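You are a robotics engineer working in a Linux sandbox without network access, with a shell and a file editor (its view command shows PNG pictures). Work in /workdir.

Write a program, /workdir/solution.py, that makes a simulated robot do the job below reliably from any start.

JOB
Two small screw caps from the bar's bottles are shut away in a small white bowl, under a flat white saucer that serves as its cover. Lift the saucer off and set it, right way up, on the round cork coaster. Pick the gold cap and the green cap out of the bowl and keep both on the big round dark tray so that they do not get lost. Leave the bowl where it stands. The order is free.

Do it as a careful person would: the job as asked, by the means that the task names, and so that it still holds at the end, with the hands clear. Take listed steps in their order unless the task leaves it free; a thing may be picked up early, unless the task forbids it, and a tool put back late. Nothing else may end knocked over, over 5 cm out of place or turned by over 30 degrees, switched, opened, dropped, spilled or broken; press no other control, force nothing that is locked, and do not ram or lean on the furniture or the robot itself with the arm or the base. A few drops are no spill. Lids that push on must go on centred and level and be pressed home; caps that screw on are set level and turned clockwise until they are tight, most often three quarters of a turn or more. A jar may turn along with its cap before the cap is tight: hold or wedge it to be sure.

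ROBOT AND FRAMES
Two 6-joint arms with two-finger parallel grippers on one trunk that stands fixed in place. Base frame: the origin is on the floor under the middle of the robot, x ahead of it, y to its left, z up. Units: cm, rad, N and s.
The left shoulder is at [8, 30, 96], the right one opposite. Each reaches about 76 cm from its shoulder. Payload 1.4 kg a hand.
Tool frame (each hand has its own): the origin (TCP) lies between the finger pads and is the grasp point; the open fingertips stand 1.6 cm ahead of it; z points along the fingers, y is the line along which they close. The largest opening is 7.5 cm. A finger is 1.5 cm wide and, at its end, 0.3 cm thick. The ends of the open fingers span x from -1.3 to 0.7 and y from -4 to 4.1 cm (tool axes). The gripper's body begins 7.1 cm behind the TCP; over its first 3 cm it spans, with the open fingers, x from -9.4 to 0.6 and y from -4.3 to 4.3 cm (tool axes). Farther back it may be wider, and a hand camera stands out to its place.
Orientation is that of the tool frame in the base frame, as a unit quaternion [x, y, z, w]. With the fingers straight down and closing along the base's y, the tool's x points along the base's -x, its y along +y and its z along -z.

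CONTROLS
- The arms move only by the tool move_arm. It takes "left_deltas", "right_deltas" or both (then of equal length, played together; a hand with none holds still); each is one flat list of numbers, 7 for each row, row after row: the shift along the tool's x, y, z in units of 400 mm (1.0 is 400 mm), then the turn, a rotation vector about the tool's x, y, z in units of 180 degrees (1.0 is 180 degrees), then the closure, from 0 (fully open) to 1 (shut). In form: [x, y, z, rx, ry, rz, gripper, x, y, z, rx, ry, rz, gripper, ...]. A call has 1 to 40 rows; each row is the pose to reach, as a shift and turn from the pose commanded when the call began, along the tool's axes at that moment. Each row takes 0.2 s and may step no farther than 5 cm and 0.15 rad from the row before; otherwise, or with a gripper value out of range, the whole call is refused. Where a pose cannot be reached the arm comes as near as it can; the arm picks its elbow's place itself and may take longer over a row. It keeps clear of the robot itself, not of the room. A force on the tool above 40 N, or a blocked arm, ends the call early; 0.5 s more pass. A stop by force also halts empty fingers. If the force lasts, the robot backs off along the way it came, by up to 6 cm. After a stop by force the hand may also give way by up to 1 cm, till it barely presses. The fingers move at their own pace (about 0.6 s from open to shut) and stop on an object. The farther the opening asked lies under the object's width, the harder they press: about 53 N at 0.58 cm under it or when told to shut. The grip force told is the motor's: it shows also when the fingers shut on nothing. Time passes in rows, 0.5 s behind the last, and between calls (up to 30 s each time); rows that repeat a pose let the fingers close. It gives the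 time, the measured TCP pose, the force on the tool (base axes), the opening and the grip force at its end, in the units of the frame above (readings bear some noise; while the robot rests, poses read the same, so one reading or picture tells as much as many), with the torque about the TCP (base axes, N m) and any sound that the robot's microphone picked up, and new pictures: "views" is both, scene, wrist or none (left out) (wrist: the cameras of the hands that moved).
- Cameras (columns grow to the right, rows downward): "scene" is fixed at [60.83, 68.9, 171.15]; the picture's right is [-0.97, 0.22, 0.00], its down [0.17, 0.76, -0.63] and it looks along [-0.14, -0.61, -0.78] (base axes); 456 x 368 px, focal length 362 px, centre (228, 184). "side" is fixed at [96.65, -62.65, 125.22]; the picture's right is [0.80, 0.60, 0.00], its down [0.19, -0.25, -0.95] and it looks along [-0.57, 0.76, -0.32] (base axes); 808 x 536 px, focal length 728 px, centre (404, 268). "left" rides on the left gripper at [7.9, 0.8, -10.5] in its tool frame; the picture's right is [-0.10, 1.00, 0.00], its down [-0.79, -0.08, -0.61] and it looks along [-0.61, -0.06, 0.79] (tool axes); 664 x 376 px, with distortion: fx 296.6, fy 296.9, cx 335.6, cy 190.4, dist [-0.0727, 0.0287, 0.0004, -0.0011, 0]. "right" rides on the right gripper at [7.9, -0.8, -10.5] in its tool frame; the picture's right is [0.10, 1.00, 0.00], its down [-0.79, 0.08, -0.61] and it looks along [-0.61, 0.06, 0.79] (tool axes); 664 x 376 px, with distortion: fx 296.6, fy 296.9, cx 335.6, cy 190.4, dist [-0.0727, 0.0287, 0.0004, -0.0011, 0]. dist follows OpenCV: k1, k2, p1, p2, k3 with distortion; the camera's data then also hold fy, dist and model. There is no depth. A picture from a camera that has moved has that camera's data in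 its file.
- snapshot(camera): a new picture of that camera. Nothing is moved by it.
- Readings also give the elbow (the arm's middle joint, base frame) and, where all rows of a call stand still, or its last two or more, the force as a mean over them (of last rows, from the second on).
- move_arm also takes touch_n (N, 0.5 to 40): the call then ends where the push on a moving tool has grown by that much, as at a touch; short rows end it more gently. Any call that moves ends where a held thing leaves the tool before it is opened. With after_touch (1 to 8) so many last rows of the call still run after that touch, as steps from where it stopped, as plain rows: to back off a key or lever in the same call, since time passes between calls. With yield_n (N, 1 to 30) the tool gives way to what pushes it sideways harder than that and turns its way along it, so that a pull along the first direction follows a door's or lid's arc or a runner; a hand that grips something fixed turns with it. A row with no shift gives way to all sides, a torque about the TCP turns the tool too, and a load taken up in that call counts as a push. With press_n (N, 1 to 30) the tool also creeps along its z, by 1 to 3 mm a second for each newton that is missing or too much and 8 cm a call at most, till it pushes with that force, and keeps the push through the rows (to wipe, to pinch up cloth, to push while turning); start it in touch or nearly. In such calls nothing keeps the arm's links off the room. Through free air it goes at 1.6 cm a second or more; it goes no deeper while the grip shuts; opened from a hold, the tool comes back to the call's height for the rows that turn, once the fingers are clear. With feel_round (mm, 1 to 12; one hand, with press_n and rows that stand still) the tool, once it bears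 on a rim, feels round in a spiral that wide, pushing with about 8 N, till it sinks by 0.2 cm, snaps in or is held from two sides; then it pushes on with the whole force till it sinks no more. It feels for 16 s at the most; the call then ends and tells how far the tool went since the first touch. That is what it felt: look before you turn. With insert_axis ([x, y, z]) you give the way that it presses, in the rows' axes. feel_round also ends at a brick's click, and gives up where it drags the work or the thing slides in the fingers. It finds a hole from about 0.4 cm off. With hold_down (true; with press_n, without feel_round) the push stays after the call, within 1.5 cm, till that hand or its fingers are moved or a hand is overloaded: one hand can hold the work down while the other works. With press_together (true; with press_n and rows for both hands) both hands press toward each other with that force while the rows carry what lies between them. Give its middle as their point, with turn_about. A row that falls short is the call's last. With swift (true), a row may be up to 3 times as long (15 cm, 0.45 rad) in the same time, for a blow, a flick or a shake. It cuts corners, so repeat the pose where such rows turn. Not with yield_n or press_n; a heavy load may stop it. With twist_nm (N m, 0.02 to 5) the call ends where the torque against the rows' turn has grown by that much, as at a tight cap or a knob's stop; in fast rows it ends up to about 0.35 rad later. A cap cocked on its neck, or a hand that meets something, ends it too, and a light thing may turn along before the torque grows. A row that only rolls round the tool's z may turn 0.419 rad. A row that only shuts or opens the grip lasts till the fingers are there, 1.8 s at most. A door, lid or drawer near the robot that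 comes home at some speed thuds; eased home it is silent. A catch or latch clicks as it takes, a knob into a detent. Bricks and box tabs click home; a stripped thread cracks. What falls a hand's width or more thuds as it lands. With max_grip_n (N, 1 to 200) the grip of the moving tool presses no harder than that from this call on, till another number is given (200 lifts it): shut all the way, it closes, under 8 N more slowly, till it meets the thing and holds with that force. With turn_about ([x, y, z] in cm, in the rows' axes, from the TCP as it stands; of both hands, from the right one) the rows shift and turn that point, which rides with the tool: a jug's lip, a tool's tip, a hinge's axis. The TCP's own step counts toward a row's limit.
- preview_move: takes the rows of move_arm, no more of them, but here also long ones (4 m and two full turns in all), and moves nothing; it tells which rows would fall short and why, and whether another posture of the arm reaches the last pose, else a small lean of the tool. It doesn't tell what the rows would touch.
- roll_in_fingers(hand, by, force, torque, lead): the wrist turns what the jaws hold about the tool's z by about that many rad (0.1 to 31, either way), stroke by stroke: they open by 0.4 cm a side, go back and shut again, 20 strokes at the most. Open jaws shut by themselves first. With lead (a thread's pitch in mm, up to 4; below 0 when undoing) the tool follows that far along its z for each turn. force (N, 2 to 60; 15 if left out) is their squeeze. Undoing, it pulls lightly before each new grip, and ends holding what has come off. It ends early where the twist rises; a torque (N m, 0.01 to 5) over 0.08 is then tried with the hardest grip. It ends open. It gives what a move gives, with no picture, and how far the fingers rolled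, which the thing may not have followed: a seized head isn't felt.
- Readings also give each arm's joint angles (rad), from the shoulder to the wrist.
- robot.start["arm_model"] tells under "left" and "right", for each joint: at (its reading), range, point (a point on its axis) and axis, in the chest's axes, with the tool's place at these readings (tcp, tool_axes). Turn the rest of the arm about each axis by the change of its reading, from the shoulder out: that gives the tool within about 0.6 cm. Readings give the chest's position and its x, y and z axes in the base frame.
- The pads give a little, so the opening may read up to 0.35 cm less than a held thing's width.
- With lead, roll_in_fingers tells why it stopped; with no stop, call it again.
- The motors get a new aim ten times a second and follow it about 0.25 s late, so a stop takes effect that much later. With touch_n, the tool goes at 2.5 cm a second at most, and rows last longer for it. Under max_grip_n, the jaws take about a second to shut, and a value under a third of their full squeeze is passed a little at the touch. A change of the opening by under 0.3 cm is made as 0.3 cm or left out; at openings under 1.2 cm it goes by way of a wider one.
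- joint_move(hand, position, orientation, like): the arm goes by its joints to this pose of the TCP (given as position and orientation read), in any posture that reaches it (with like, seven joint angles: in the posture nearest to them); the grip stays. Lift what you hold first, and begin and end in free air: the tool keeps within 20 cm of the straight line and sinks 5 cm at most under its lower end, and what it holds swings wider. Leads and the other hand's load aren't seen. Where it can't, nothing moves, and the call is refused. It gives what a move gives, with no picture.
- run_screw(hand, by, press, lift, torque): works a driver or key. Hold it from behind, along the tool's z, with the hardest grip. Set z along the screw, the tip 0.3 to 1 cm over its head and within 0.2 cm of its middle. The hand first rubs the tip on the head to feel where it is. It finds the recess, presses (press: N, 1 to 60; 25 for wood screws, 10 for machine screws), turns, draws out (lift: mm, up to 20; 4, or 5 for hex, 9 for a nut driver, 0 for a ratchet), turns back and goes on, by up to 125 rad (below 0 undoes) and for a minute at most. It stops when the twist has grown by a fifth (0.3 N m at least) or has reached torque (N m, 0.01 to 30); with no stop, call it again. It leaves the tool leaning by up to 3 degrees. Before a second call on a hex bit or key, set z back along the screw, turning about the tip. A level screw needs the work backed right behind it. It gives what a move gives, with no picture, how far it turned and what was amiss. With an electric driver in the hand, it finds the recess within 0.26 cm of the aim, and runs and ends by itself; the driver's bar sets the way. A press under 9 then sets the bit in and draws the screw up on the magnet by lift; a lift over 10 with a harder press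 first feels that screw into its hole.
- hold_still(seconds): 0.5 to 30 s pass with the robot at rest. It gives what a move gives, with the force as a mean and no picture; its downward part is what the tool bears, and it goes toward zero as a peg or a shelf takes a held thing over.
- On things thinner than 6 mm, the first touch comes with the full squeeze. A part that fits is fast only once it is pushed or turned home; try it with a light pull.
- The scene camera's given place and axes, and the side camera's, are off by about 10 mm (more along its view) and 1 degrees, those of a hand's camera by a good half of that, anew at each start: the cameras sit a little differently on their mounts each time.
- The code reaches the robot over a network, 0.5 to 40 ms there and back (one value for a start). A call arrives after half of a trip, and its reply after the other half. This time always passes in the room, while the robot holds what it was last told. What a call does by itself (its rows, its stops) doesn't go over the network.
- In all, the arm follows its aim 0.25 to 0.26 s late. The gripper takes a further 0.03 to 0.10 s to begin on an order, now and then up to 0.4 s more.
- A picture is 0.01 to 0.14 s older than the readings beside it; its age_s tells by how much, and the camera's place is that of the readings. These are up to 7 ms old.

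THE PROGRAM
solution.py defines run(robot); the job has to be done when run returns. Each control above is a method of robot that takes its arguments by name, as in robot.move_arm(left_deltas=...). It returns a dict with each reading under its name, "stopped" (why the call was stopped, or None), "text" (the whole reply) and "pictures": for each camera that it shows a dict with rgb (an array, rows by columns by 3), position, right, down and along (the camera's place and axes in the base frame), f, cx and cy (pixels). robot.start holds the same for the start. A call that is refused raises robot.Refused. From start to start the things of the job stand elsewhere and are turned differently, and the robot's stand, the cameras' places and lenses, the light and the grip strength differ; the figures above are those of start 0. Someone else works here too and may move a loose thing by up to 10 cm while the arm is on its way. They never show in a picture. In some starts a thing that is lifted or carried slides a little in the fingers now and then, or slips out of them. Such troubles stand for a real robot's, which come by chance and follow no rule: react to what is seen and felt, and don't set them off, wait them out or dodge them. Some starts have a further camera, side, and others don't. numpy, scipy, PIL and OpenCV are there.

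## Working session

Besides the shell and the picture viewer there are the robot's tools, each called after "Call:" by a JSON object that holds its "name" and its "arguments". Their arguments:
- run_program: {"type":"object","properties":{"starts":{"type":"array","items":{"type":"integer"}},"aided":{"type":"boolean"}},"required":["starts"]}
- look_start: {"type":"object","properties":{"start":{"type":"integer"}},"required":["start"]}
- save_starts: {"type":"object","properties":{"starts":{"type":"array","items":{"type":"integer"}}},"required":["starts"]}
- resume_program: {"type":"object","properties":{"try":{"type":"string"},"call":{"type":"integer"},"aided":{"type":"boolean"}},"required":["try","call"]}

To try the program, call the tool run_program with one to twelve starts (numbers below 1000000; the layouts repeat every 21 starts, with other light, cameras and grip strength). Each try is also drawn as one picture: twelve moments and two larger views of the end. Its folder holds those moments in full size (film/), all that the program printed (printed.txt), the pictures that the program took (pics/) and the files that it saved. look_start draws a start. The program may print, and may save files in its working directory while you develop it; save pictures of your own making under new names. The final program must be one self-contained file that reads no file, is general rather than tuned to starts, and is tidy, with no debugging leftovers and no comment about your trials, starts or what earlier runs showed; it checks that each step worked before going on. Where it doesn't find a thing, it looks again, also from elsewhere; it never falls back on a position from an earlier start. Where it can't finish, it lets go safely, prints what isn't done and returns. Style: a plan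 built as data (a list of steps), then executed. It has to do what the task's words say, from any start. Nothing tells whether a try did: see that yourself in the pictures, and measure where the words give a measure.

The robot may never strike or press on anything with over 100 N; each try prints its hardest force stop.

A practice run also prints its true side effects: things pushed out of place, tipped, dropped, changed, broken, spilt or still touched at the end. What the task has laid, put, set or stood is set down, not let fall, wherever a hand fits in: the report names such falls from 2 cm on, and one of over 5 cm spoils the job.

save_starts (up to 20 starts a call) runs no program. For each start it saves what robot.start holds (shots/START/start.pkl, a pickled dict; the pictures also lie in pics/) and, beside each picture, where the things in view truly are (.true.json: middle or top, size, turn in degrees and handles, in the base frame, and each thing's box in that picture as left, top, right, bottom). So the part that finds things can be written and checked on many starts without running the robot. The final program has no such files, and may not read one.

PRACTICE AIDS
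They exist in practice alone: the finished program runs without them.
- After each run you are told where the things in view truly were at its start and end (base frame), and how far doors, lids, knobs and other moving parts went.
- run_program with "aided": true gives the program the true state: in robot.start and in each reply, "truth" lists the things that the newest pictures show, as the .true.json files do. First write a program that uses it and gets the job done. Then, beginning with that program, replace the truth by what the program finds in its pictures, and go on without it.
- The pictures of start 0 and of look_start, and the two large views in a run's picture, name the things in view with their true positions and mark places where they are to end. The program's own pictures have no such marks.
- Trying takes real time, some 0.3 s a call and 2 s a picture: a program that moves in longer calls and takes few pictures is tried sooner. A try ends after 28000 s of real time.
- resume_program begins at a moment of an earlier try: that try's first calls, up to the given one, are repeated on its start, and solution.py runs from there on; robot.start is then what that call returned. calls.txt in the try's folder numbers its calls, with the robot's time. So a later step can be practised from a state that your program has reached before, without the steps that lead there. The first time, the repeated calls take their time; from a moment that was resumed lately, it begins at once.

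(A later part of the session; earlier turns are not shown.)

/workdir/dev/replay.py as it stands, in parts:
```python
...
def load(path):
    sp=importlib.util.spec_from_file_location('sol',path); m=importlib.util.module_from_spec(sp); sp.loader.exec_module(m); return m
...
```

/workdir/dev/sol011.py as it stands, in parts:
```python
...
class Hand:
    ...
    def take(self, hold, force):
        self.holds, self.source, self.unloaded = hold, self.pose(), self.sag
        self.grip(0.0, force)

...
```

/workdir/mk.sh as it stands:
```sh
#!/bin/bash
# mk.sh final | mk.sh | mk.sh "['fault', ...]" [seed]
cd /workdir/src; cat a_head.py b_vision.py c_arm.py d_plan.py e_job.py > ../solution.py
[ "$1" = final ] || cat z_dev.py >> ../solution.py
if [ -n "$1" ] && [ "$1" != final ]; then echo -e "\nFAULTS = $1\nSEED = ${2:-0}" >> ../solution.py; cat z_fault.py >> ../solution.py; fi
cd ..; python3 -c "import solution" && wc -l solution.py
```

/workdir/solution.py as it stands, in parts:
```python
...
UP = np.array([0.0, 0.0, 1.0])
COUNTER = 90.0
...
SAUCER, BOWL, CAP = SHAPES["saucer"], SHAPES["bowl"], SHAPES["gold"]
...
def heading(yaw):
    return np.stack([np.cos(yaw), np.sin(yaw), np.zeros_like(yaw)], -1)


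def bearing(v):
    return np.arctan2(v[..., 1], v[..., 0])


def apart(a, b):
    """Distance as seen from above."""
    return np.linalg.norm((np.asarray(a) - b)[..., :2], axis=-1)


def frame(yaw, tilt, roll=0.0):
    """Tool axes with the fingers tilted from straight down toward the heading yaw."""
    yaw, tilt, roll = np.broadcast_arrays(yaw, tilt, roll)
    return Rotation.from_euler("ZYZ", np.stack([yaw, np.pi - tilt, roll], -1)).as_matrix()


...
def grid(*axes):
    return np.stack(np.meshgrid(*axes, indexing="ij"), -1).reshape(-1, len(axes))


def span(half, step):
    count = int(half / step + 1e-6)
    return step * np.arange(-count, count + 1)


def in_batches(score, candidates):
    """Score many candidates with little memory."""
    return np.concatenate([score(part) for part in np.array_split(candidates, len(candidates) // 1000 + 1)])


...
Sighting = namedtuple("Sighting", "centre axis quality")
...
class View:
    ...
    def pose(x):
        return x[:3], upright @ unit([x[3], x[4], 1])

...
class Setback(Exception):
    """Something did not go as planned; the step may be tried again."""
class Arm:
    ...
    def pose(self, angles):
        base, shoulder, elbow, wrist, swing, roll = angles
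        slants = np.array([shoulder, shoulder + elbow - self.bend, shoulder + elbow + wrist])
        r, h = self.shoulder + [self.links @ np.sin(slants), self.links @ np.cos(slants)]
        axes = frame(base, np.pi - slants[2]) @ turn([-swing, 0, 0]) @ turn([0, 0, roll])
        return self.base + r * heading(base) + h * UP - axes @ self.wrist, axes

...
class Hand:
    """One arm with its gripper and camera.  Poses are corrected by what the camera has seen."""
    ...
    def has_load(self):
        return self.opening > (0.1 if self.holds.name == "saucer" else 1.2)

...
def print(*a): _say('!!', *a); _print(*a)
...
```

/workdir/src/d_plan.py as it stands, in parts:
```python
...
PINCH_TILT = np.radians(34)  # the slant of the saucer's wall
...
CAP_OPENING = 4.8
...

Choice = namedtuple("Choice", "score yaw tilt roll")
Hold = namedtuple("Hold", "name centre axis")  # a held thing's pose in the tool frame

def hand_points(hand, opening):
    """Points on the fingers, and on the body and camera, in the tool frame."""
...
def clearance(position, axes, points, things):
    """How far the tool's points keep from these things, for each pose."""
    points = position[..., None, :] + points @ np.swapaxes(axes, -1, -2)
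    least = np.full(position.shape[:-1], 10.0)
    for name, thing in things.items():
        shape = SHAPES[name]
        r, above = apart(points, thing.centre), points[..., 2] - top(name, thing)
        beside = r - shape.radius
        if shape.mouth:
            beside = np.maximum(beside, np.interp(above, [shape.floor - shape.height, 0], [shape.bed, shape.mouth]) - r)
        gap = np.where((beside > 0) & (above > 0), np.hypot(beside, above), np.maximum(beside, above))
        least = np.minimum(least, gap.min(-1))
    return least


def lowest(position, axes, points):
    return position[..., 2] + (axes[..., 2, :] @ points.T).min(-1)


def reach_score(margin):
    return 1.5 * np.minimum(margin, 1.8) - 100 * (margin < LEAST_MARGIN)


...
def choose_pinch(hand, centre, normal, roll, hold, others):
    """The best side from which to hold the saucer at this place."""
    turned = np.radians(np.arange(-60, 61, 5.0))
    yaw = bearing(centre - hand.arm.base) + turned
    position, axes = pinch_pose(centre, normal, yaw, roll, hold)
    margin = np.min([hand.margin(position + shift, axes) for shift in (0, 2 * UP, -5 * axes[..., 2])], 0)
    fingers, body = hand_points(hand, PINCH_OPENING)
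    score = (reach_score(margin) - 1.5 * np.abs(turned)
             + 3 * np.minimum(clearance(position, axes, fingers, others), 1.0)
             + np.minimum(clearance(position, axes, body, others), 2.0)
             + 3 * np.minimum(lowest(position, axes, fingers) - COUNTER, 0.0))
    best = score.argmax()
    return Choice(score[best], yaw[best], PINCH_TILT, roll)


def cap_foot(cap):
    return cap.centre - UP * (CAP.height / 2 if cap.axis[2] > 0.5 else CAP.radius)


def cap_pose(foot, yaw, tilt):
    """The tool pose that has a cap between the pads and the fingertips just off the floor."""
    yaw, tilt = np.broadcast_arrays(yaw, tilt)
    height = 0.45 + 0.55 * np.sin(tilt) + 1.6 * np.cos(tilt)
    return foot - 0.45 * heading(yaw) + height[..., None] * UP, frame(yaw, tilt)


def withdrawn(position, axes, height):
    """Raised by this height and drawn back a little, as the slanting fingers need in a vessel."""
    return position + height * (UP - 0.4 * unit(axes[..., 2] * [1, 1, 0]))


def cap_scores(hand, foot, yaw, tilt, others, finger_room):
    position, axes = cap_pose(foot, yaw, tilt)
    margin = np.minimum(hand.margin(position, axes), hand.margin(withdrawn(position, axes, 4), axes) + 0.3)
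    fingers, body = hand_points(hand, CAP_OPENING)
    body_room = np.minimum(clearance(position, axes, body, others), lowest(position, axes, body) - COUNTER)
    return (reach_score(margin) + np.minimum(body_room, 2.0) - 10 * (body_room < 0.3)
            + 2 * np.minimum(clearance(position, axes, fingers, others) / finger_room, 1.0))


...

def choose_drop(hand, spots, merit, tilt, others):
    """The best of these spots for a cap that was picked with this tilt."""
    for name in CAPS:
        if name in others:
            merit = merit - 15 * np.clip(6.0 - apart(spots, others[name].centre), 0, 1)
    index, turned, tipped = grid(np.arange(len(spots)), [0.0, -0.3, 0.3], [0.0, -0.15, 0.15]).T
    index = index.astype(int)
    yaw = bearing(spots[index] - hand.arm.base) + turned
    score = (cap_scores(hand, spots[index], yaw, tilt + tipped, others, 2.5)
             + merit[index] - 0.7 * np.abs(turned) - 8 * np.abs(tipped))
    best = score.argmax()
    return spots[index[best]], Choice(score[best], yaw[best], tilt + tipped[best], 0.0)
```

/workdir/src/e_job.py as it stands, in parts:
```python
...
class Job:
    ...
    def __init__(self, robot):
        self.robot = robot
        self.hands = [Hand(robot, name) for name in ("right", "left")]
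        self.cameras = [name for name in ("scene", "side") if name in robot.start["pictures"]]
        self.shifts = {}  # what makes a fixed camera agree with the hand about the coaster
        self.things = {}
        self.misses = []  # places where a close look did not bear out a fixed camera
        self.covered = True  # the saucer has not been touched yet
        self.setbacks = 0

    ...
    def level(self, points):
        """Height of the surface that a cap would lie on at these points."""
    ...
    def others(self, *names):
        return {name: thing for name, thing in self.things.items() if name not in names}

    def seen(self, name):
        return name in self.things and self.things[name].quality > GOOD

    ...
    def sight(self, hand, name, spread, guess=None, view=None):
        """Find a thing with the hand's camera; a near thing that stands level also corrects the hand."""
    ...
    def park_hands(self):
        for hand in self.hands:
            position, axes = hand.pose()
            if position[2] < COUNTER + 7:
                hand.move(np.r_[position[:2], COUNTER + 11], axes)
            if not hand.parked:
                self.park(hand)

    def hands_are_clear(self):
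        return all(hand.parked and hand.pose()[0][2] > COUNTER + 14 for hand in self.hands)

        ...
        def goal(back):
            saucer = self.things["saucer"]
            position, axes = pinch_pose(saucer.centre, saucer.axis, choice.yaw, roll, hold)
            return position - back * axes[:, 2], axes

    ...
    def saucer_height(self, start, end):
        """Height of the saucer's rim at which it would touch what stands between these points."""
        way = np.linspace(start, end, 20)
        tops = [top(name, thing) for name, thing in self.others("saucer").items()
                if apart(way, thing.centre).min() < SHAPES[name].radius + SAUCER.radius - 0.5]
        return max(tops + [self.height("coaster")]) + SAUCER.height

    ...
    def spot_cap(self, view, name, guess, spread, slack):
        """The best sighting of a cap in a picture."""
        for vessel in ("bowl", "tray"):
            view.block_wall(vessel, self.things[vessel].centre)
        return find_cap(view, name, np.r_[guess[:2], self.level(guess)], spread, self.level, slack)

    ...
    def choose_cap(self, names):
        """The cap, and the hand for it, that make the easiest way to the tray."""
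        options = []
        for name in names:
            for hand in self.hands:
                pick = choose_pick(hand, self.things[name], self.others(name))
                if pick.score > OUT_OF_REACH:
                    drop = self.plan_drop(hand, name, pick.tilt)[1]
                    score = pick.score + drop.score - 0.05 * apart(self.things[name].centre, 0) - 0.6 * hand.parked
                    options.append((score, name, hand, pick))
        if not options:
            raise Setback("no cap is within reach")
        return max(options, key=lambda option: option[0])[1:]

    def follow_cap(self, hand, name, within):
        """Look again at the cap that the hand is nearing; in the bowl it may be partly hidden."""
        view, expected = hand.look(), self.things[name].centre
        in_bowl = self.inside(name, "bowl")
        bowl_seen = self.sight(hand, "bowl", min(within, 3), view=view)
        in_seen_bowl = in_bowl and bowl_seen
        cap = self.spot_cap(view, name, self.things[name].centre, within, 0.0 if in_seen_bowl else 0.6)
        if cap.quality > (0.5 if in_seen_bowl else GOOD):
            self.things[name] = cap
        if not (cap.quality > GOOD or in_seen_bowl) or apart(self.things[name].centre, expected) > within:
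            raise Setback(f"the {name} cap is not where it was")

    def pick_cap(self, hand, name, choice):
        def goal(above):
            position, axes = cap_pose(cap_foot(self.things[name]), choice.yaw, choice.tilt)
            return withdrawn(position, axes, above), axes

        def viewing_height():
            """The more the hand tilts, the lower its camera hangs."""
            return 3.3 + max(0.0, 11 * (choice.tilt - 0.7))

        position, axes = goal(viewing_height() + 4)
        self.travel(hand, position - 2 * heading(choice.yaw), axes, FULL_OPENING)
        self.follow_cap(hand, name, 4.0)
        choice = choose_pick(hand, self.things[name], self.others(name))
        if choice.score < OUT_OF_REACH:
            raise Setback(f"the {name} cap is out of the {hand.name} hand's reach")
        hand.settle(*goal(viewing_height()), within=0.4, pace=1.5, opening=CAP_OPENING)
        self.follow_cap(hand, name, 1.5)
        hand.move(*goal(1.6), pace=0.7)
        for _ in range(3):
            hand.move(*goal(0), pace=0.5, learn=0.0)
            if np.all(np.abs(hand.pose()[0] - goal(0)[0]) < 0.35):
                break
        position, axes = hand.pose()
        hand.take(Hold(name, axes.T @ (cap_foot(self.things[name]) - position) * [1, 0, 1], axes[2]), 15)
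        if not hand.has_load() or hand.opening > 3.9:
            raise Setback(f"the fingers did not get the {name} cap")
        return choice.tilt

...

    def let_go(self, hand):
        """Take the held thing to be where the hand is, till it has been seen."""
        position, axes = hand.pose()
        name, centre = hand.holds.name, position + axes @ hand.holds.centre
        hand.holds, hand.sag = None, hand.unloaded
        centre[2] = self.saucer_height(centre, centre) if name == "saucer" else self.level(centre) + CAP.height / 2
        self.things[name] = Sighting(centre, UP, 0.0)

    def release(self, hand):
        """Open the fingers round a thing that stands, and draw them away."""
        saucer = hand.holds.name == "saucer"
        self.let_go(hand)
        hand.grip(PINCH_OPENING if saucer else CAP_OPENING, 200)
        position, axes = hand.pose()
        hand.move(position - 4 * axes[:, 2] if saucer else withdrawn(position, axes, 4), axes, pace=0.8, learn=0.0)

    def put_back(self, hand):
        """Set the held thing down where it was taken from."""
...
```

```bash
cd /workdir; cat > dev/ed.py <<'E'
def edit(p,pairs):
    s=open(p).read()
    for a,b in pairs:
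        assert s.count(a)==1,(s.count(a),a); s=s.replace(a,b)
    open(p,'w').write(s)
E
python3 - <<'E'
exec(open('dev/ed.py').read())
edit('src/d_plan.py',[
('''Choice = namedtuple("Choice", "score yaw tilt roll")
''','''Choice = namedtuple("Choice", "score yaw tilt aside")  # aside: a shift along the line that the fingers close on
'''),
('''    """How far the tool's points keep from these things, for each pose."""
''','''    """How far the tool's points keep from these things, for each pose.  The fingertips may not straddle a wall."""
    tips = np.linalg.norm(points, axis=1) < 5.0
'''),
('''            beside = np.maximum(beside, np.interp(above, [shape.floor - shape.height, 0], [shape.bed, shape.mouth]) - r)
''','''            inside = np.where(tips, apart(position, thing.centre)[..., None], r) < shape.mouth
            wall = np.interp(above, [shape.floor - shape.height, 0], [shape.bed, shape.mouth])
            beside = np.where(inside, wall - r, beside)
'''),
('''    return Choice(score[best], yaw[best], PINCH_TILT, roll)''','''    return Choice(score[best], yaw[best], PINCH_TILT, 0.0)'''),
('''def cap_pose(foot, yaw, tilt):
    """The tool pose that has a cap between the pads and the fingertips just off the floor."""
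    yaw, tilt = np.broadcast_arrays(yaw, tilt)
    height = 0.45 + 0.55 * np.sin(tilt) + 1.6 * np.cos(tilt)
    return foot - 0.45 * heading(yaw) + height[..., None] * UP, frame(yaw, tilt)
''','''def cap_pose(centre, yaw, tilt, aside):
    """The tool pose that has a cap between the pads and the fingertips a little below its middle."""
    yaw, tilt, aside = np.broadcast_arrays(yaw, tilt, aside)
    height, axes = 0.55 * (np.sin(tilt) - 1) + 1.6 * np.cos(tilt), frame(yaw, tilt)
    return centre - 0.45 * heading(yaw) + height[..., None] * UP + aside[..., None] * axes[..., 1], axes
'''),
(open('src/d_plan.py').read().split('def cap_scores')[1].split('def choose_drop')[0],'''(hand, position, axes, others):
    """How well these poses suit the arm and keep its body clear, and the room that the fingers have."""
    margin = np.minimum(hand.margin(position, axes), hand.margin(withdrawn(position, axes, 4), axes) + 0.3)
    fingers, body = hand_points(hand, CAP_OPENING)
    body_room = np.minimum(clearance(position, axes, body, others), lowest(position, axes, body) - COUNTER)
    score = reach_score(margin) + np.minimum(body_room, 2.0) - 10 * (body_room < 0.3)
    return score, clearance(position, axes, fingers, others)


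def choose_pick(hand, cap, others, failed):
    """The best way to put the fingers round a cap, away from the headings that have failed."""
    def score(options):
        yaw, tilt, aside = options.T
        position, axes = cap_pose(cap.centre, yaw, tilt, aside)
        ease, room = cap_scores(hand, position, axes, others)
        along = np.abs(axes[..., 1] @ cap.axis)
        across = np.sqrt(1 - np.minimum(along, 1) ** 2)
        play = CAP_OPENING / 2 - along * CAP.height / 2 - across * CAP.radius - np.abs(aside)
        tried = np.exp(-((yaw[:, None] - failed) / 0.4) ** 2).sum(1)
        return (ease + 3.3 * np.minimum(np.minimum(room, play), 0.65) - 3 * along * across - 4 * tried
                - 2 * tilt - 0.3 * np.abs(yaw - ahead) - 0.5 * np.abs(aside))

    ahead = bearing(cap.centre - hand.arm.base)
    options = grid(ahead + np.radians(span(70, 5.0)), np.radians(np.arange(24, 55, 2.0)), span(0.9, 0.3))
    scores = in_batches(score, options)
    return Choice(scores.max(), *options[scores.argmax()])


'''),
('''    score = (cap_scores(hand, spots[index], yaw, tilt + tipped, others, 2.5)
             + merit[index] - 0.7 * np.abs(turned) - 8 * np.abs(tipped))
''','''    ease, room = cap_scores(hand, *cap_pose(spots[index] + CAP.height / 2 * UP, yaw, tilt + tipped, 0.0), others)
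    score = ease + 0.8 * np.minimum(room, 2.5) + merit[index] - 0.7 * np.abs(turned) - 8 * np.abs(tipped)
'''),
])
edit('src/e_job.py',[
('''        self.covered = True''','''        self.failed_picks = []  # headings from which the hands have just failed to pick a cap
        self.covered = True'''),
('pick = choose_pick(hand, self.things[name], self.others(name))','pick = choose_pick(hand, self.things[name], self.others(name), self.failed_picks)'),
('''        bowl_seen = self.sight(hand, "bowl", min(within, 3), view=view)
        in_seen_bowl = in_bowl and bowl_seen
        cap = self.spot_cap(view, name, self.things[name].centre, within, 0.0 if in_seen_bowl else 0.6)
''','''        bowl_seen = self.sight(hand, "bowl", min(within, 3), view=view)
        in_seen_bowl = in_bowl and bowl_seen
        cap = self.spot_cap(view, name, self.things[name].centre, within, 0.0 if in_seen_bowl else 0.6)
'''),
('''            position, axes = cap_pose(cap_foot(self.things[name]), choice.yaw, choice.tilt)''','''            position, axes = cap_pose(self.things[name].centre, choice.yaw, choice.tilt, choice.aside)'''),
('''        position, axes = goal(viewing_height() + 4)
''','''        failed, self.failed_picks = self.failed_picks, [*self.failed_picks, choice.yaw]
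        position, axes = goal(viewing_height() + 4)
'''),
('''        choice = choose_pick(hand, self.things[name], self.others(name))
''','''        choice = choose_pick(hand, self.things[name], self.others(name), failed)
'''),
('''        if not hand.has_load() or hand.opening > 3.9:
            raise Setback(f"the fingers did not get the {name} cap")
''','''        if not any(-0.3 < hand.opening - width < 0.2 for width in (2 * CAP.radius, CAP.height)):
            raise Setback(f"the fingers did not get the {name} cap alone")
        self.failed_picks = []
'''),
('''            position, axes = hand.pose()
            if hand.holds and hand.has_load():
                self.put_back(hand)
                continue
            if hand.holds:
                self.let_go(hand)
            if COUNTER < position[2] < COUNTER + 9:
''','''            position, axes = hand.pose()
            if hand.holds and hand.has_load():
                self.put_back(hand)
            elif hand.holds:
                self.release(hand)
            elif COUNTER < position[2] < COUNTER + 9:
'''),
('''    def let_go(self, hand):
        """Take the held thing to be where the hand is, till it has been seen."""
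        position, axes = hand.pose()''','''    def release(self, hand):
        """Open the fingers and draw them away.  What they held is taken to be here till it has been seen."""
        position, axes = hand.pose()'''),
('''        centre[2] = self.saucer_height(centre, centre) if name == "saucer" else self.level(centre) + CAP.height / 2
        self.things[name] = Sighting(centre, UP, 0.0)

    def release(self, hand):
        """Open the fingers round a thing that stands, and draw them away."""
        saucer = hand.holds.name == "saucer"
        self.let_go(hand)
''','''        saucer = name == "saucer"
        centre[2] = self.saucer_height(centre, centre) if saucer else self.level(centre) + CAP.height / 2
        self.things[name] = Sighting(centre, UP, 0.0)
'''),
])
E
./mk.sh; cat > dev/t9.py <<'E'
import sys,pickle,time; sys.path.insert(0,'/workdir'); import solution as S, numpy as np
from solution import *
L=pickle.load(open('/workdir/runs/011_start42/log.pkl','rb'))
class R: start=L[0][3]
H=[Hand(R,n) for n in('right','left')]
rng=np.random.default_rng(0)
for b in ([53,-6],[58,-6],[63,4],[63,-11]):
    B=Sighting(np.r_[b,92.9],UP,1.)
    for kind in('normal','wall','lying','outside'):
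        out=[]
        for a in np.radians(np.arange(0,360,45)):
            u=heading(a); O={'bowl':B}
            if kind=='normal': c=Sighting(np.r_[b,91.5]+2.1*u,UP,1); O['green']=Sighting(np.r_[b,91.5]-2.1*u,UP,1)
            if kind=='wall': c=Sighting(np.r_[b,91.5]+2.8*u,UP,1)
            if kind=='lying': c=Sighting(np.r_[b,92.]+3.1*u,heading(a+rng.uniform(0,3.14)),1)
            if kind=='outside': c=Sighting(np.r_[b,91.]+6.9*u,UP,1)
            t=time.time(); ch,h=max([(choose_pick(h,c,O,[]),h) for h in H],key=lambda x:x[0].score); t=time.time()-t
            p,A=cap_pose(c.centre,*ch[1:]); e,room=cap_scores(h,p,A,O)
            out.append(f'{h.name[0]}{np.degrees(ch.yaw):4.0f} t{np.degrees(ch.tilt):.0f} s{ch.aside:+.1f} r{room:+.1f}')
        print(b,kind[:4],' |'.join(out))
print(t)
E
python3 dev/t9.py
```

```text
1408 solution.py
[53, -6] norm r   1 t30 s+0.0 r+0.5 |r  38 t28 s-0.3 r+0.5 |r  79 t38 s-0.3 r+0.4 |l -37 t32 s-0.3 r+0.4 |r   8 t24 s-0.3 r+0.6 |r  36 t24 s+0.3 r+0.6 |r  70 t26 s+0.3 r+0.4 |l -38 t42 s+0.3 r+0.5
[53, -6] wall r   1 t30 s+0.0 r-0.1 |r  33 t28 s-0.6 r+0.0 |l -60 t34 s-0.9 r-0.0 |l -37 t30 s-0.3 r+0.0 |r  14 t24 s-0.6 r+0.1 |r  46 t24 s+0.0 r+0.1 |r  74 t26 s+0.6 r+0.1 |r  39 t26 s+0.9 r-0.1
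[53, -6] lyin r  21 t30 s+0.9 r-0.1 |r   8 t30 s-0.9 r-0.2 |l -80 t44 s-0.6 r-0.0 |l -42 t30 s+0.0 r+0.0 |l -34 t32 s+0.9 r-0.0 |r  31 t24 s+0.6 r+0.1 |r  19 t24 s+0.9 r-0.2 |r  -6 t30 s+0.9 r-0.3
[53, -6] outs r  -1 t38 s+0.0 r+0.1 |r  44 t36 s+0.0 r+0.1 |l -87 t44 s-0.3 r+0.6 |l -46 t32 s+0.0 r+0.7 |r   1 t30 s+0.0 r+0.7 |r  44 t28 s+0.0 r+0.6 |r  85 t32 s+0.3 r+0.6 |r  45 t32 s-0.9 r-0.5
[58, -6] norm r   9 t38 s+0.3 r+0.5 |r  45 t38 s+0.0 r+0.5 |r  47 t36 s-0.6 r+0.3 |r  -3 t34 s-0.6 r+0.3 |r   1 t30 s+0.0 r+0.5 |r  34 t28 s+0.3 r+0.5 |r  48 t32 s+0.6 r+0.3 |l -45 t50 s+0.0 r+0.5
[58, -6] wall r  19 t38 s+0.9 r+0.0 |r  26 t38 s-0.9 r+0.0 |r   7 t36 s-0.9 r-0.1 |r  27 t30 s-0.9 r-0.1 |r   6 t28 s-0.3 r+0.1 |r  39 t28 s+0.3 r+0.1 |r  17 t30 s+0.9 r-0.1 |r  32 t34 s+0.9 r-0.1
[58, -6] lyin r   9 t40 s+0.3 r-0.2 |r  31 t40 s-0.6 r-0.2 |l -32 t42 s-0.9 r-0.2 |l -44 t40 s+0.0 r-0.0 |l -26 t40 s+0.9 r-0.0 |r  44 t28 s+0.0 r+0.1 |r  42 t32 s+0.9 r-0.1 |r -13 t44 s+0.9 r-0.2
[58, -6] outs r  22 t46 s+0.0 r-0.7 |l -44 t50 s+0.9 r-0.5 |l -74 t46 s-0.9 r+0.1 |l -43 t32 s+0.0 r+0.7 |r  -2 t32 s+0.0 r+0.6 |r  42 t24 s+0.3 r+0.6 |r  78 t46 s+0.6 r+0.2 |r  49 t44 s-0.9 r-0.5
[63, 4] norm l  -9 t50 s-0.3 r+0.5 |l  -3 t48 s-0.3 r-0.0 |l -43 t44 s-0.6 r+0.1 |l -29 t40 s-0.6 r+0.3 |l -20 t40 s+0.6 r+0.3 |r  35 t48 s+0.3 r+0.0 |l -51 t50 s+0.6 r+0.3 |l -30 t48 s+0.3 r+0.4
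[63, 4] wall l -19 t50 s-0.9 r+0.0 |l -27 t46 s-0.9 r-0.1 |l  -2 t44 s-0.9 r-0.1 |l -24 t38 s-0.9 r-0.0 |l -21 t38 s+0.9 r-0.0 |l -42 t44 s+0.9 r-0.1 |l -17 t48 s+0.9 r-0.1 |l -25 t50 s+0.9 r+0.0
[63, 4] lyin l -23 t50 s-0.9 r-0.1 |l -37 t48 s-0.9 r-0.3 |l -37 t42 s-0.9 r-0.2 |l -58 t46 s+0.6 r-0.1 |l  -1 t42 s+0.0 r-0.1 |l -22 t42 s+0.9 r-0.2 |r  28 t50 s+0.9 r-0.3 |l -20 t50 s+0.9 r-0.2
[63, 4] outs l -12 t52 s+0.0 r-0.5 |l -24 t50 s+0.9 r-1.0 |l  -4 t38 s+0.9 r-0.5 |l -47 t32 s+0.0 r+0.6 |l  -2 t32 s+0.0 r+0.6 |r  44 t38 s+0.0 r+0.7 |r   5 t46 s-0.9 r-0.5 |r  30 t54 s-0.9 r-0.9
[63, -11] norm r   8 t44 s+0.3 r+0.5 |r  44 t46 s+0.0 r+0.5 |r  50 t46 s-0.6 r+0.3 |r  -5 t38 s-0.6 r+0.2 |r   9 t34 s-0.3 r+0.4 |r  38 t36 s+0.3 r+0.3 |r  47 t40 s+0.6 r+0.1 |r  -8 t44 s+0.6 r+0.3
[63, -11] wall r  13 t44 s+0.6 r-0.1 |r  25 t44 s-0.9 r+0.0 |r  11 t40 s-0.9 r-0.1 |r  31 t36 s-0.9 r-0.1 |r  -1 t34 s+0.0 r-0.0 |r  37 t34 s+0.3 r-0.0 |r  16 t36 s+0.9 r-0.1 |r  31 t42 s+0.9 r-0.1
[63, -11] lyin r  18 t46 s+0.9 r-0.1 |r  25 t46 s-0.9 r-0.1 |r   1 t42 s-0.9 r-0.2 |r  41 t38 s-0.9 r-0.2 |r  19 t32 s-0.9 r+0.1 |r  47 t38 s+0.0 r-0.0 |r  36 t38 s+0.9 r-0.2 |r  26 t42 s+0.9 r-0.3
[63, -11] outs r  17 t52 s+0.0 r-0.7 |r  21 t52 s+0.0 r-0.9 |r   4 t46 s+0.9 r-0.6 |l -45 t46 s+0.0 r+0.6 |r   1 t28 s+0.0 r+0.6 |r  45 t28 s+0.0 r+0.7 |r   2 t34 s-0.9 r-0.4 |r  -7 t46 s-0.9 r-0.8
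0.14678692817687988
```

```bash
cd /workdir; python3 - <<'E'
exec(open('dev/ed.py').read())
edit('src/d_plan.py',[
('''            wall = np.interp(above, [shape.floor - shape.height, 0], [shape.bed, shape.mouth])
''','''            foot = (shape.bed + shape.mouth) / 2  # low down, the sloping wall may be grazed
            wall = np.interp(above, [shape.floor - shape.height, 0], [foot, shape.mouth])
''')])
edit('src/e_job.py',[
('''        position, axes = hand.pose()
        hand.take(Hold(name,''','''        position, axes = hand.pose()
        if position[2] > goal(0)[0][2] + 0.8:
            raise Setback(f"the fingers do not get down beside the {name} cap")
        hand.take(Hold(name,''')])
E
./mk.sh; python3 dev/t9.py | grep -v outs; grep -n "def pick_cap" -A42 src/e_job.py; sed -n 1,14p runs/011_start51/trace.txt | cut -c1-170; grep -n -B12 -A6 "coaster is out of reach" runs/011_start51/trace.txt | grep -v " cal " | cut -c1-170
```

```text
1411 solution.py
[53, -6] norm r   1 t30 s+0.0 r+0.7 |r  43 t28 s+0.0 r+0.7 |r  74 t34 s-0.3 r+0.6 |l -37 t32 s-0.3 r+0.4 |r   8 t24 s-0.3 r+0.6 |r  36 t24 s+0.3 r+0.6 |r  70 t26 s+0.3 r+0.4 |l -43 t42 s+0.0 r+0.6
[53, -6] wall r   1 t30 s+0.0 r+0.1 |r  33 t28 s-0.6 r+0.2 |r  75 t36 s-0.6 r+0.1 |l -37 t30 s-0.3 r+0.0 |r  14 t24 s-0.6 r+0.1 |r  46 t24 s+0.0 r+0.1 |r  24 t24 s+0.9 r-0.0 |r  29 t24 s+0.9 r+0.0
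[53, -6] lyin r  21 t30 s+0.9 r+0.1 |r   8 t30 s-0.9 r-0.1 |r   5 t28 s-0.9 r-0.1 |l -42 t30 s+0.0 r+0.0 |l -34 t32 s+0.9 r-0.0 |r  31 t24 s+0.6 r+0.1 |r  19 t24 s+0.9 r-0.1 |r  -6 t30 s+0.9 r-0.1
[58, -6] norm r  -1 t40 s+0.0 r+0.6 |r  45 t38 s+0.0 r+0.7 |r  72 t48 s-0.3 r+0.5 |r  -3 t34 s-0.6 r+0.3 |r   1 t30 s+0.0 r+0.5 |r  34 t28 s+0.3 r+0.5 |r  48 t32 s+0.6 r+0.3 |l -45 t50 s+0.0 r+0.6
[58, -6] wall r  14 t38 s+0.6 r+0.1 |r  31 t38 s-0.6 r+0.1 |r  22 t36 s-0.9 r+0.0 |r  32 t30 s-0.9 r-0.0 |r   6 t28 s-0.3 r+0.1 |r  39 t28 s+0.3 r+0.1 |r   7 t32 s+0.9 r+0.0 |r  22 t34 s+0.9 r+0.0
[58, -6] lyin r   9 t40 s+0.3 r-0.1 |r  31 t40 s-0.6 r-0.1 |l -32 t42 s-0.9 r-0.2 |l -44 t40 s+0.0 r-0.0 |l -26 t40 s+0.9 r-0.0 |r  44 t28 s+0.0 r+0.1 |r  42 t32 s+0.9 r-0.1 |r -13 t44 s+0.9 r-0.2
[63, 4] norm l  -9 t50 s-0.3 r+0.6 |l  -3 t48 s-0.3 r-0.0 |l -43 t44 s-0.6 r+0.1 |l -29 t40 s-0.6 r+0.3 |l -20 t40 s+0.6 r+0.3 |r  35 t48 s+0.3 r+0.0 |l -51 t50 s+0.6 r+0.3 |l -30 t48 s+0.3 r+0.5
[63, 4] wall l -14 t50 s-0.6 r+0.1 |l -27 t46 s-0.9 r+0.0 |l   3 t46 s-0.9 r-0.0 |l -34 t38 s-0.3 r-0.1 |l -21 t38 s+0.9 r-0.0 |l -52 t46 s+0.9 r+0.0 |l -22 t48 s+0.9 r-0.0 |l -30 t50 s+0.6 r+0.1
[63, 4] lyin l -23 t50 s-0.9 r-0.1 |l -37 t48 s-0.9 r-0.1 |l -37 t42 s-0.9 r-0.2 |l -58 t46 s+0.6 r-0.0 |l  -1 t42 s+0.0 r-0.0 |l -22 t42 s+0.9 r-0.2 |r  28 t50 s+0.9 r-0.3 |l -20 t50 s+0.9 r-0.1
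[63, -11] norm r   3 t44 s+0.0 r+0.6 |r  44 t46 s+0.0 r+0.6 |r  50 t46 s-0.6 r+0.3 |r  -5 t38 s-0.6 r+0.2 |r   9 t34 s-0.3 r+0.4 |r  38 t36 s+0.3 r+0.3 |r  47 t40 s+0.6 r+0.1 |r -18 t48 s+0.3 r+0.4
[63, -11] wall r  13 t44 s+0.6 r+0.1 |r  45 t48 s+0.0 r+0.0 |r  21 t40 s-0.9 r+0.0 |r  41 t38 s-0.9 r-0.0 |r  -1 t34 s+0.0 r+0.0 |r  37 t34 s+0.3 r+0.0 |r   1 t38 s+0.9 r+0.0 |r  26 t42 s+0.9 r+0.0
[63, -11] lyin r  18 t46 s+0.9 r-0.0 |r  25 t46 s-0.9 r-0.0 |r   1 t42 s-0.9 r-0.1 |r  41 t38 s-0.9 r-0.1 |r  29 t34 s-0.9 r+0.0 |r  42 t36 s+0.0 r+0.0 |r  36 t38 s+0.9 r-0.2 |r  26 t42 s+0.9 r-0.2
0.14496088027954102
448:    def pick_cap(self, hand, name, choice):
449-        def goal(above):
450-            position, axes = cap_pose(self.things[name].centre, choice.yaw, choice.tilt, choice.aside)
451-            return withdrawn(position, axes, above), axes
452-
453-        def viewing_height():
454-            """The more the hand tilts, the lower its camera hangs."""
455-            return 3.3 + max(0.0, 11 * (choice.tilt - 0.7))
456-
457-        failed, self.failed_picks = self.failed_picks, [*self.failed_picks, choice.yaw]
458-        position, axes = goal(viewing_height() + 4)
459-        self.travel(hand, position - 2 * heading(choice.yaw), axes, FULL_OPENING)
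460-        self.follow_cap(hand, name, 4.0)
461-        choice = choose_pick(hand, self.things[name], self.others(name), failed)
462-        if choice.score < OUT_OF_REACH:
463-            raise Setback(f"the {name} cap is out of the {hand.name} hand's reach")
464-        hand.settle(*goal(viewing_height()), within=0.4, pace=1.5, opening=CAP_OPENING)
465-        self.follow_cap(hand, name, 1.5)
466-        hand.move(*goal(1.6), pace=0.7)
467-        for _ in range(3):
468-            hand.move(*goal(0), pace=0.5, learn=0.0)
469-            if np.all(np.abs(hand.pose()[0] - goal(0)[0]) < 0.35):
470-                break
471-        position, axes = hand.pose()
472-        if position[2] > goal(0)[0][2] + 0.8:
473-            raise Setback(f"the fingers do not get down beside the {name} cap")
474-        hand.take(Hold(name, axes.T @ (cap_foot(self.things[name]) - position) * [1, 0, 1], axes[2]), 15)
475-        if not any(-0.3 < hand.opening - width < 0.2 for width in (2 * CAP.radius, CAP.height)):
476-            raise Setback(f"the fingers did not get the {name} cap alone")
477-        self.failed_picks = []
478-        return choice.tilt
479-
480-    def carry_cap(self, hand, name, tilt):
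481-        """Lift the cap just over the rims, and stand it on the tray."""
482-        height = self.height("bowl") + HEADROOM
483-        position, axes = hand.pose()
484-        hand.settle(withdrawn(position, axes, height - cap_foot(self.things[name])[2]), axes, within=0.3, pace=1.0)
485-        for _ in range(3):
486-            if not hand.has_load():
487-                raise Setback(f"the {name} cap has slipped from the fingers")
488-            spot, choice = self.plan_drop(hand, name, tilt)
489-            if choice.score < OUT_OF_REACH:
490-                raise Setback(f"the tray is out of the {hand.name} hand's reach")
#1 t3 park_hands r to [ 30.2 -24.7 101. ] tilt 1 m 1.1 err [ 0.04 -0.08 -0.1 ] 0.3 sag [-2.  0. -0.] open 7.49 F 2
#2 t6 park/cross r to [ 30.8 -46.9 106. ] tilt 20 m 2.5 err [-0.02  0.01 -0.1 ] 0.3 sag [-2. -0. -0.] open 7.49 F 2
#3 t9 park_hands l to [ 29.4  37.8 101. ] tilt 1 m 1.1 err [-0.01 -0.1  -0.16] 0.3 sag [-1. -1.  0.] open 7.49 F 3
#4 t12 park/cross l to [ 30.8  46.9 106. ] tilt 20 m 2.5 err [ 0.27 -0.06  0.19] 0.6 sag [-1.  1.  1.] open 7.49 F 2
#5 t16 locate/travel/cross r to [ 38.5 -19.9 110. ] tilt 23 m 1.2 err [ 0.18  0.13 -0.08] 0.2 sag [-5.  2. -1.] open 7.49 F 6
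     sight saucer ±26 q 0.63 d [-0.19  4.28  1.23] lean [-4.6  2.1] true-err [0.59 0.07 1.23] tilt 0
#7 t19 locate/travel/cross r to [ 38.5 -19.9 110. ] tilt 23 m 1.2 err [-0.18 -0.02 -0.01] 0.3 sag [-4.  2. -2.] open 7.49 F 5
     sight coaster ±26 q 0.46 d [10.08  7.99  0.66] lean [ 1.  -1.3] true-err [17.45 24.88  0.66] tilt 0
#9 t24 locate/travel/park/cross r to [ 30.8 -46.9 106. ] tilt 20 m 2.5 err [ 0.25 -0.07 -0.08] 0.2 sag [-6.  3. -1.] open 7.49 F 7
#10 t28 locate/travel/cross l to [ 38.5  20.  110. ] tilt 23 m 1.2 err [ 0.08 -0.   -0.06] 0.3 sag [-3.  3. -0.] open 7.49 F 9
     sight tray ±26 q 0.61 d [-7.93 -2.27  1.32] lean [-3.7  0.8] true-err [ 0.55 -2.24  1.32] tilt 0
#12 t36 inspect/travel/cross l to [58.4 -2.2 99.3] tilt 40 m 2.4 err [ 0.14 -0.    0.12] 0.5 sag [-4.  4.  1.] open 7.49 F 8
     sight coaster ±4.5 q 0.08 d [-4.13  0.19  0.64] lean [-0.7  2.8] true-err [13.32 25.07  0.64] tilt 0
     sight coaster ±14 q 0.04 d [ -4.71 -10.8    1.31] lean [-0.4  3.8] true-err [12.74 14.08  1.31] tilt 0
31-#25 t52 pinch_saucer l to [47.4 -7.8 94.9] tilt 34 m 5.9 err [0.1  0.03 0.35] 0.4 sag [-4. -3.  2.] open 2.41 F 3
32-     sight saucer ±2.5 q 0.67 d [0.19 0.17 0.03] lean [-0. -0.] true-err [-0.42 -1.08  0.03] tilt 0
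34-#27 t54 pinch_saucer l to [47.6 -7.6 94.9] tilt 34 m 5.9 err [-0.06 -0.   -0.11] 0.2 sag [-4. -3.  2.] open 2.41 F 5
35-     sight saucer ±2.5 q 0.63 d [ 0.16  0.01 -0.1 ] lean [0.2 0.4] true-err [-0.26 -1.06 -0.1 ] tilt 0
37-#30 t58 lift_saucer l to [47.7 -7.8 97.4] tilt 35 m 5.9 err [-0.44  0.52 -1.01] 2.2 sag [ -7. -13. -16.] open 0.4 F 4
38-     watch_saucer saucer ±1.5 q 0.55 d [-0.42 -0.14  0.11] lean [-1.1 -2.7] true-err [-0.45 -0.74  0.26] tilt 3
39-#32 t60 lift_saucer/hover_saucer l to [48.2 -7.5 96.2] tilt 33 m 5.9 err [-0.04 -0.07 -0.15] 0.6 sag [-12.  -6. -23.] open 0.4 F 5
40-     watch_saucer saucer ±1.5 q 0.50 d [ 0.19 -0.23 -0.08] lean [ 1.  -0.6] true-err [-0.19 -0.93  0.16] tilt 1
41-     watch_saucer saucer ±4 q 0.48 d [ 0.18 -0.22 -0.08] lean [ 1.  -0.6] true-err [-0.19 -0.92  0.16] tilt 1
42:!! While trying to set the saucer on the coaster: the coaster is out of reach
43-#34 t62 put_back l to [47.5 -7.6 94.8] tilt 34 m 5.9 err [0.28 0.01 0.25] 0.6 sag [-4. -3.  2.] open 0.4 F 6
44-#36 t66 put_back/release l to [46.  -6.  98.2] tilt 34 m 5.9 err [-0.13  0.01 -0.07] 0.4 sag [-4. -3.  2.] open 2.38 F 5
45-#37 t67 check_saucer/inspect/travel/park/cross l to [ 45.2  -5.5 100.2] tilt 34 m 5.9 err [ 0.02 -0.03  0.06] 0.2 sag [-4. -2.  1.] open 2.38 F 3
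46-#38 t76 check_saucer/inspect/travel/park/cross l to [ 30.8  46.9 106. ] tilt 20 m 2.9 err [-0.    0.09 -0.04] 0.2 sag [-5. -2.  2.] open 7.49 F 4
47-#39 t84 check_saucer/inspect/travel/cross r to [ 46.2 -17.6 106.2] tilt 34 m 5.3 err [-0.01 -0.1   0.08] 0.1 sag [-6.  4. -2.] open 7.49 F 5
48-     sight saucer ±4.5 q 0.70 d [0.9  1.67 1.66] lean [-4.8  1.8] true-err [0.36 0.33 1.66] tilt 0
```

```bash
cd /workdir; python3 - <<'E'
exec(open('dev/ed.py').read())
edit('src/d_plan.py',[('np.minimum(np.minimum(room, play), 0.65)','np.minimum(room, play - 0.25)')])
E
./mk.sh; python3 dev/t9.py | grep norm; ./mk.sh "['tipcap']" 1; cp solution.py dev/sol012.py
```

```text
1411 solution.py
[53, -6] norm r   1 t30 s+0.0 r+0.7 |r  43 t28 s+0.0 r+0.7 |r  89 t46 s+0.0 r+0.6 |l -47 t32 s+0.0 r+0.4 |r  -2 t24 s+0.0 r+0.5 |r  46 t24 s+0.0 r+0.6 |r  60 t24 s+0.3 r+0.3 |l -43 t42 s+0.0 r+0.6
[58, -6] norm r  -1 t40 s+0.0 r+0.6 |r  45 t38 s+0.0 r+0.7 |r  62 t42 s-0.3 r+0.4 |l -34 t40 s-0.3 r+0.2 |r   1 t30 s+0.0 r+0.5 |r  44 t30 s+0.0 r+0.5 |r  43 t32 s+0.3 r+0.1 |l -45 t50 s+0.0 r+0.6
[63, 4] norm l  -4 t50 s+0.0 r+0.5 |l  -3 t48 s-0.3 r-0.0 |l -43 t44 s-0.6 r+0.1 |l -34 t40 s-0.3 r+0.2 |l -10 t40 s+0.3 r+0.3 |r  35 t48 s+0.3 r+0.0 |l -51 t50 s+0.3 r+0.1 |l -45 t50 s+0.0 r+0.6
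[63, -11] norm r   3 t44 s+0.0 r+0.6 |r  44 t46 s+0.0 r+0.6 |r  55 t48 s-0.3 r+0.3 |r   0 t38 s-0.6 r+0.2 |r   9 t34 s-0.3 r+0.4 |r  38 t36 s+0.3 r+0.3 |r  42 t40 s+0.6 r+0.0 |r -18 t48 s+0.3 r+0.4
1497 solution.py
```

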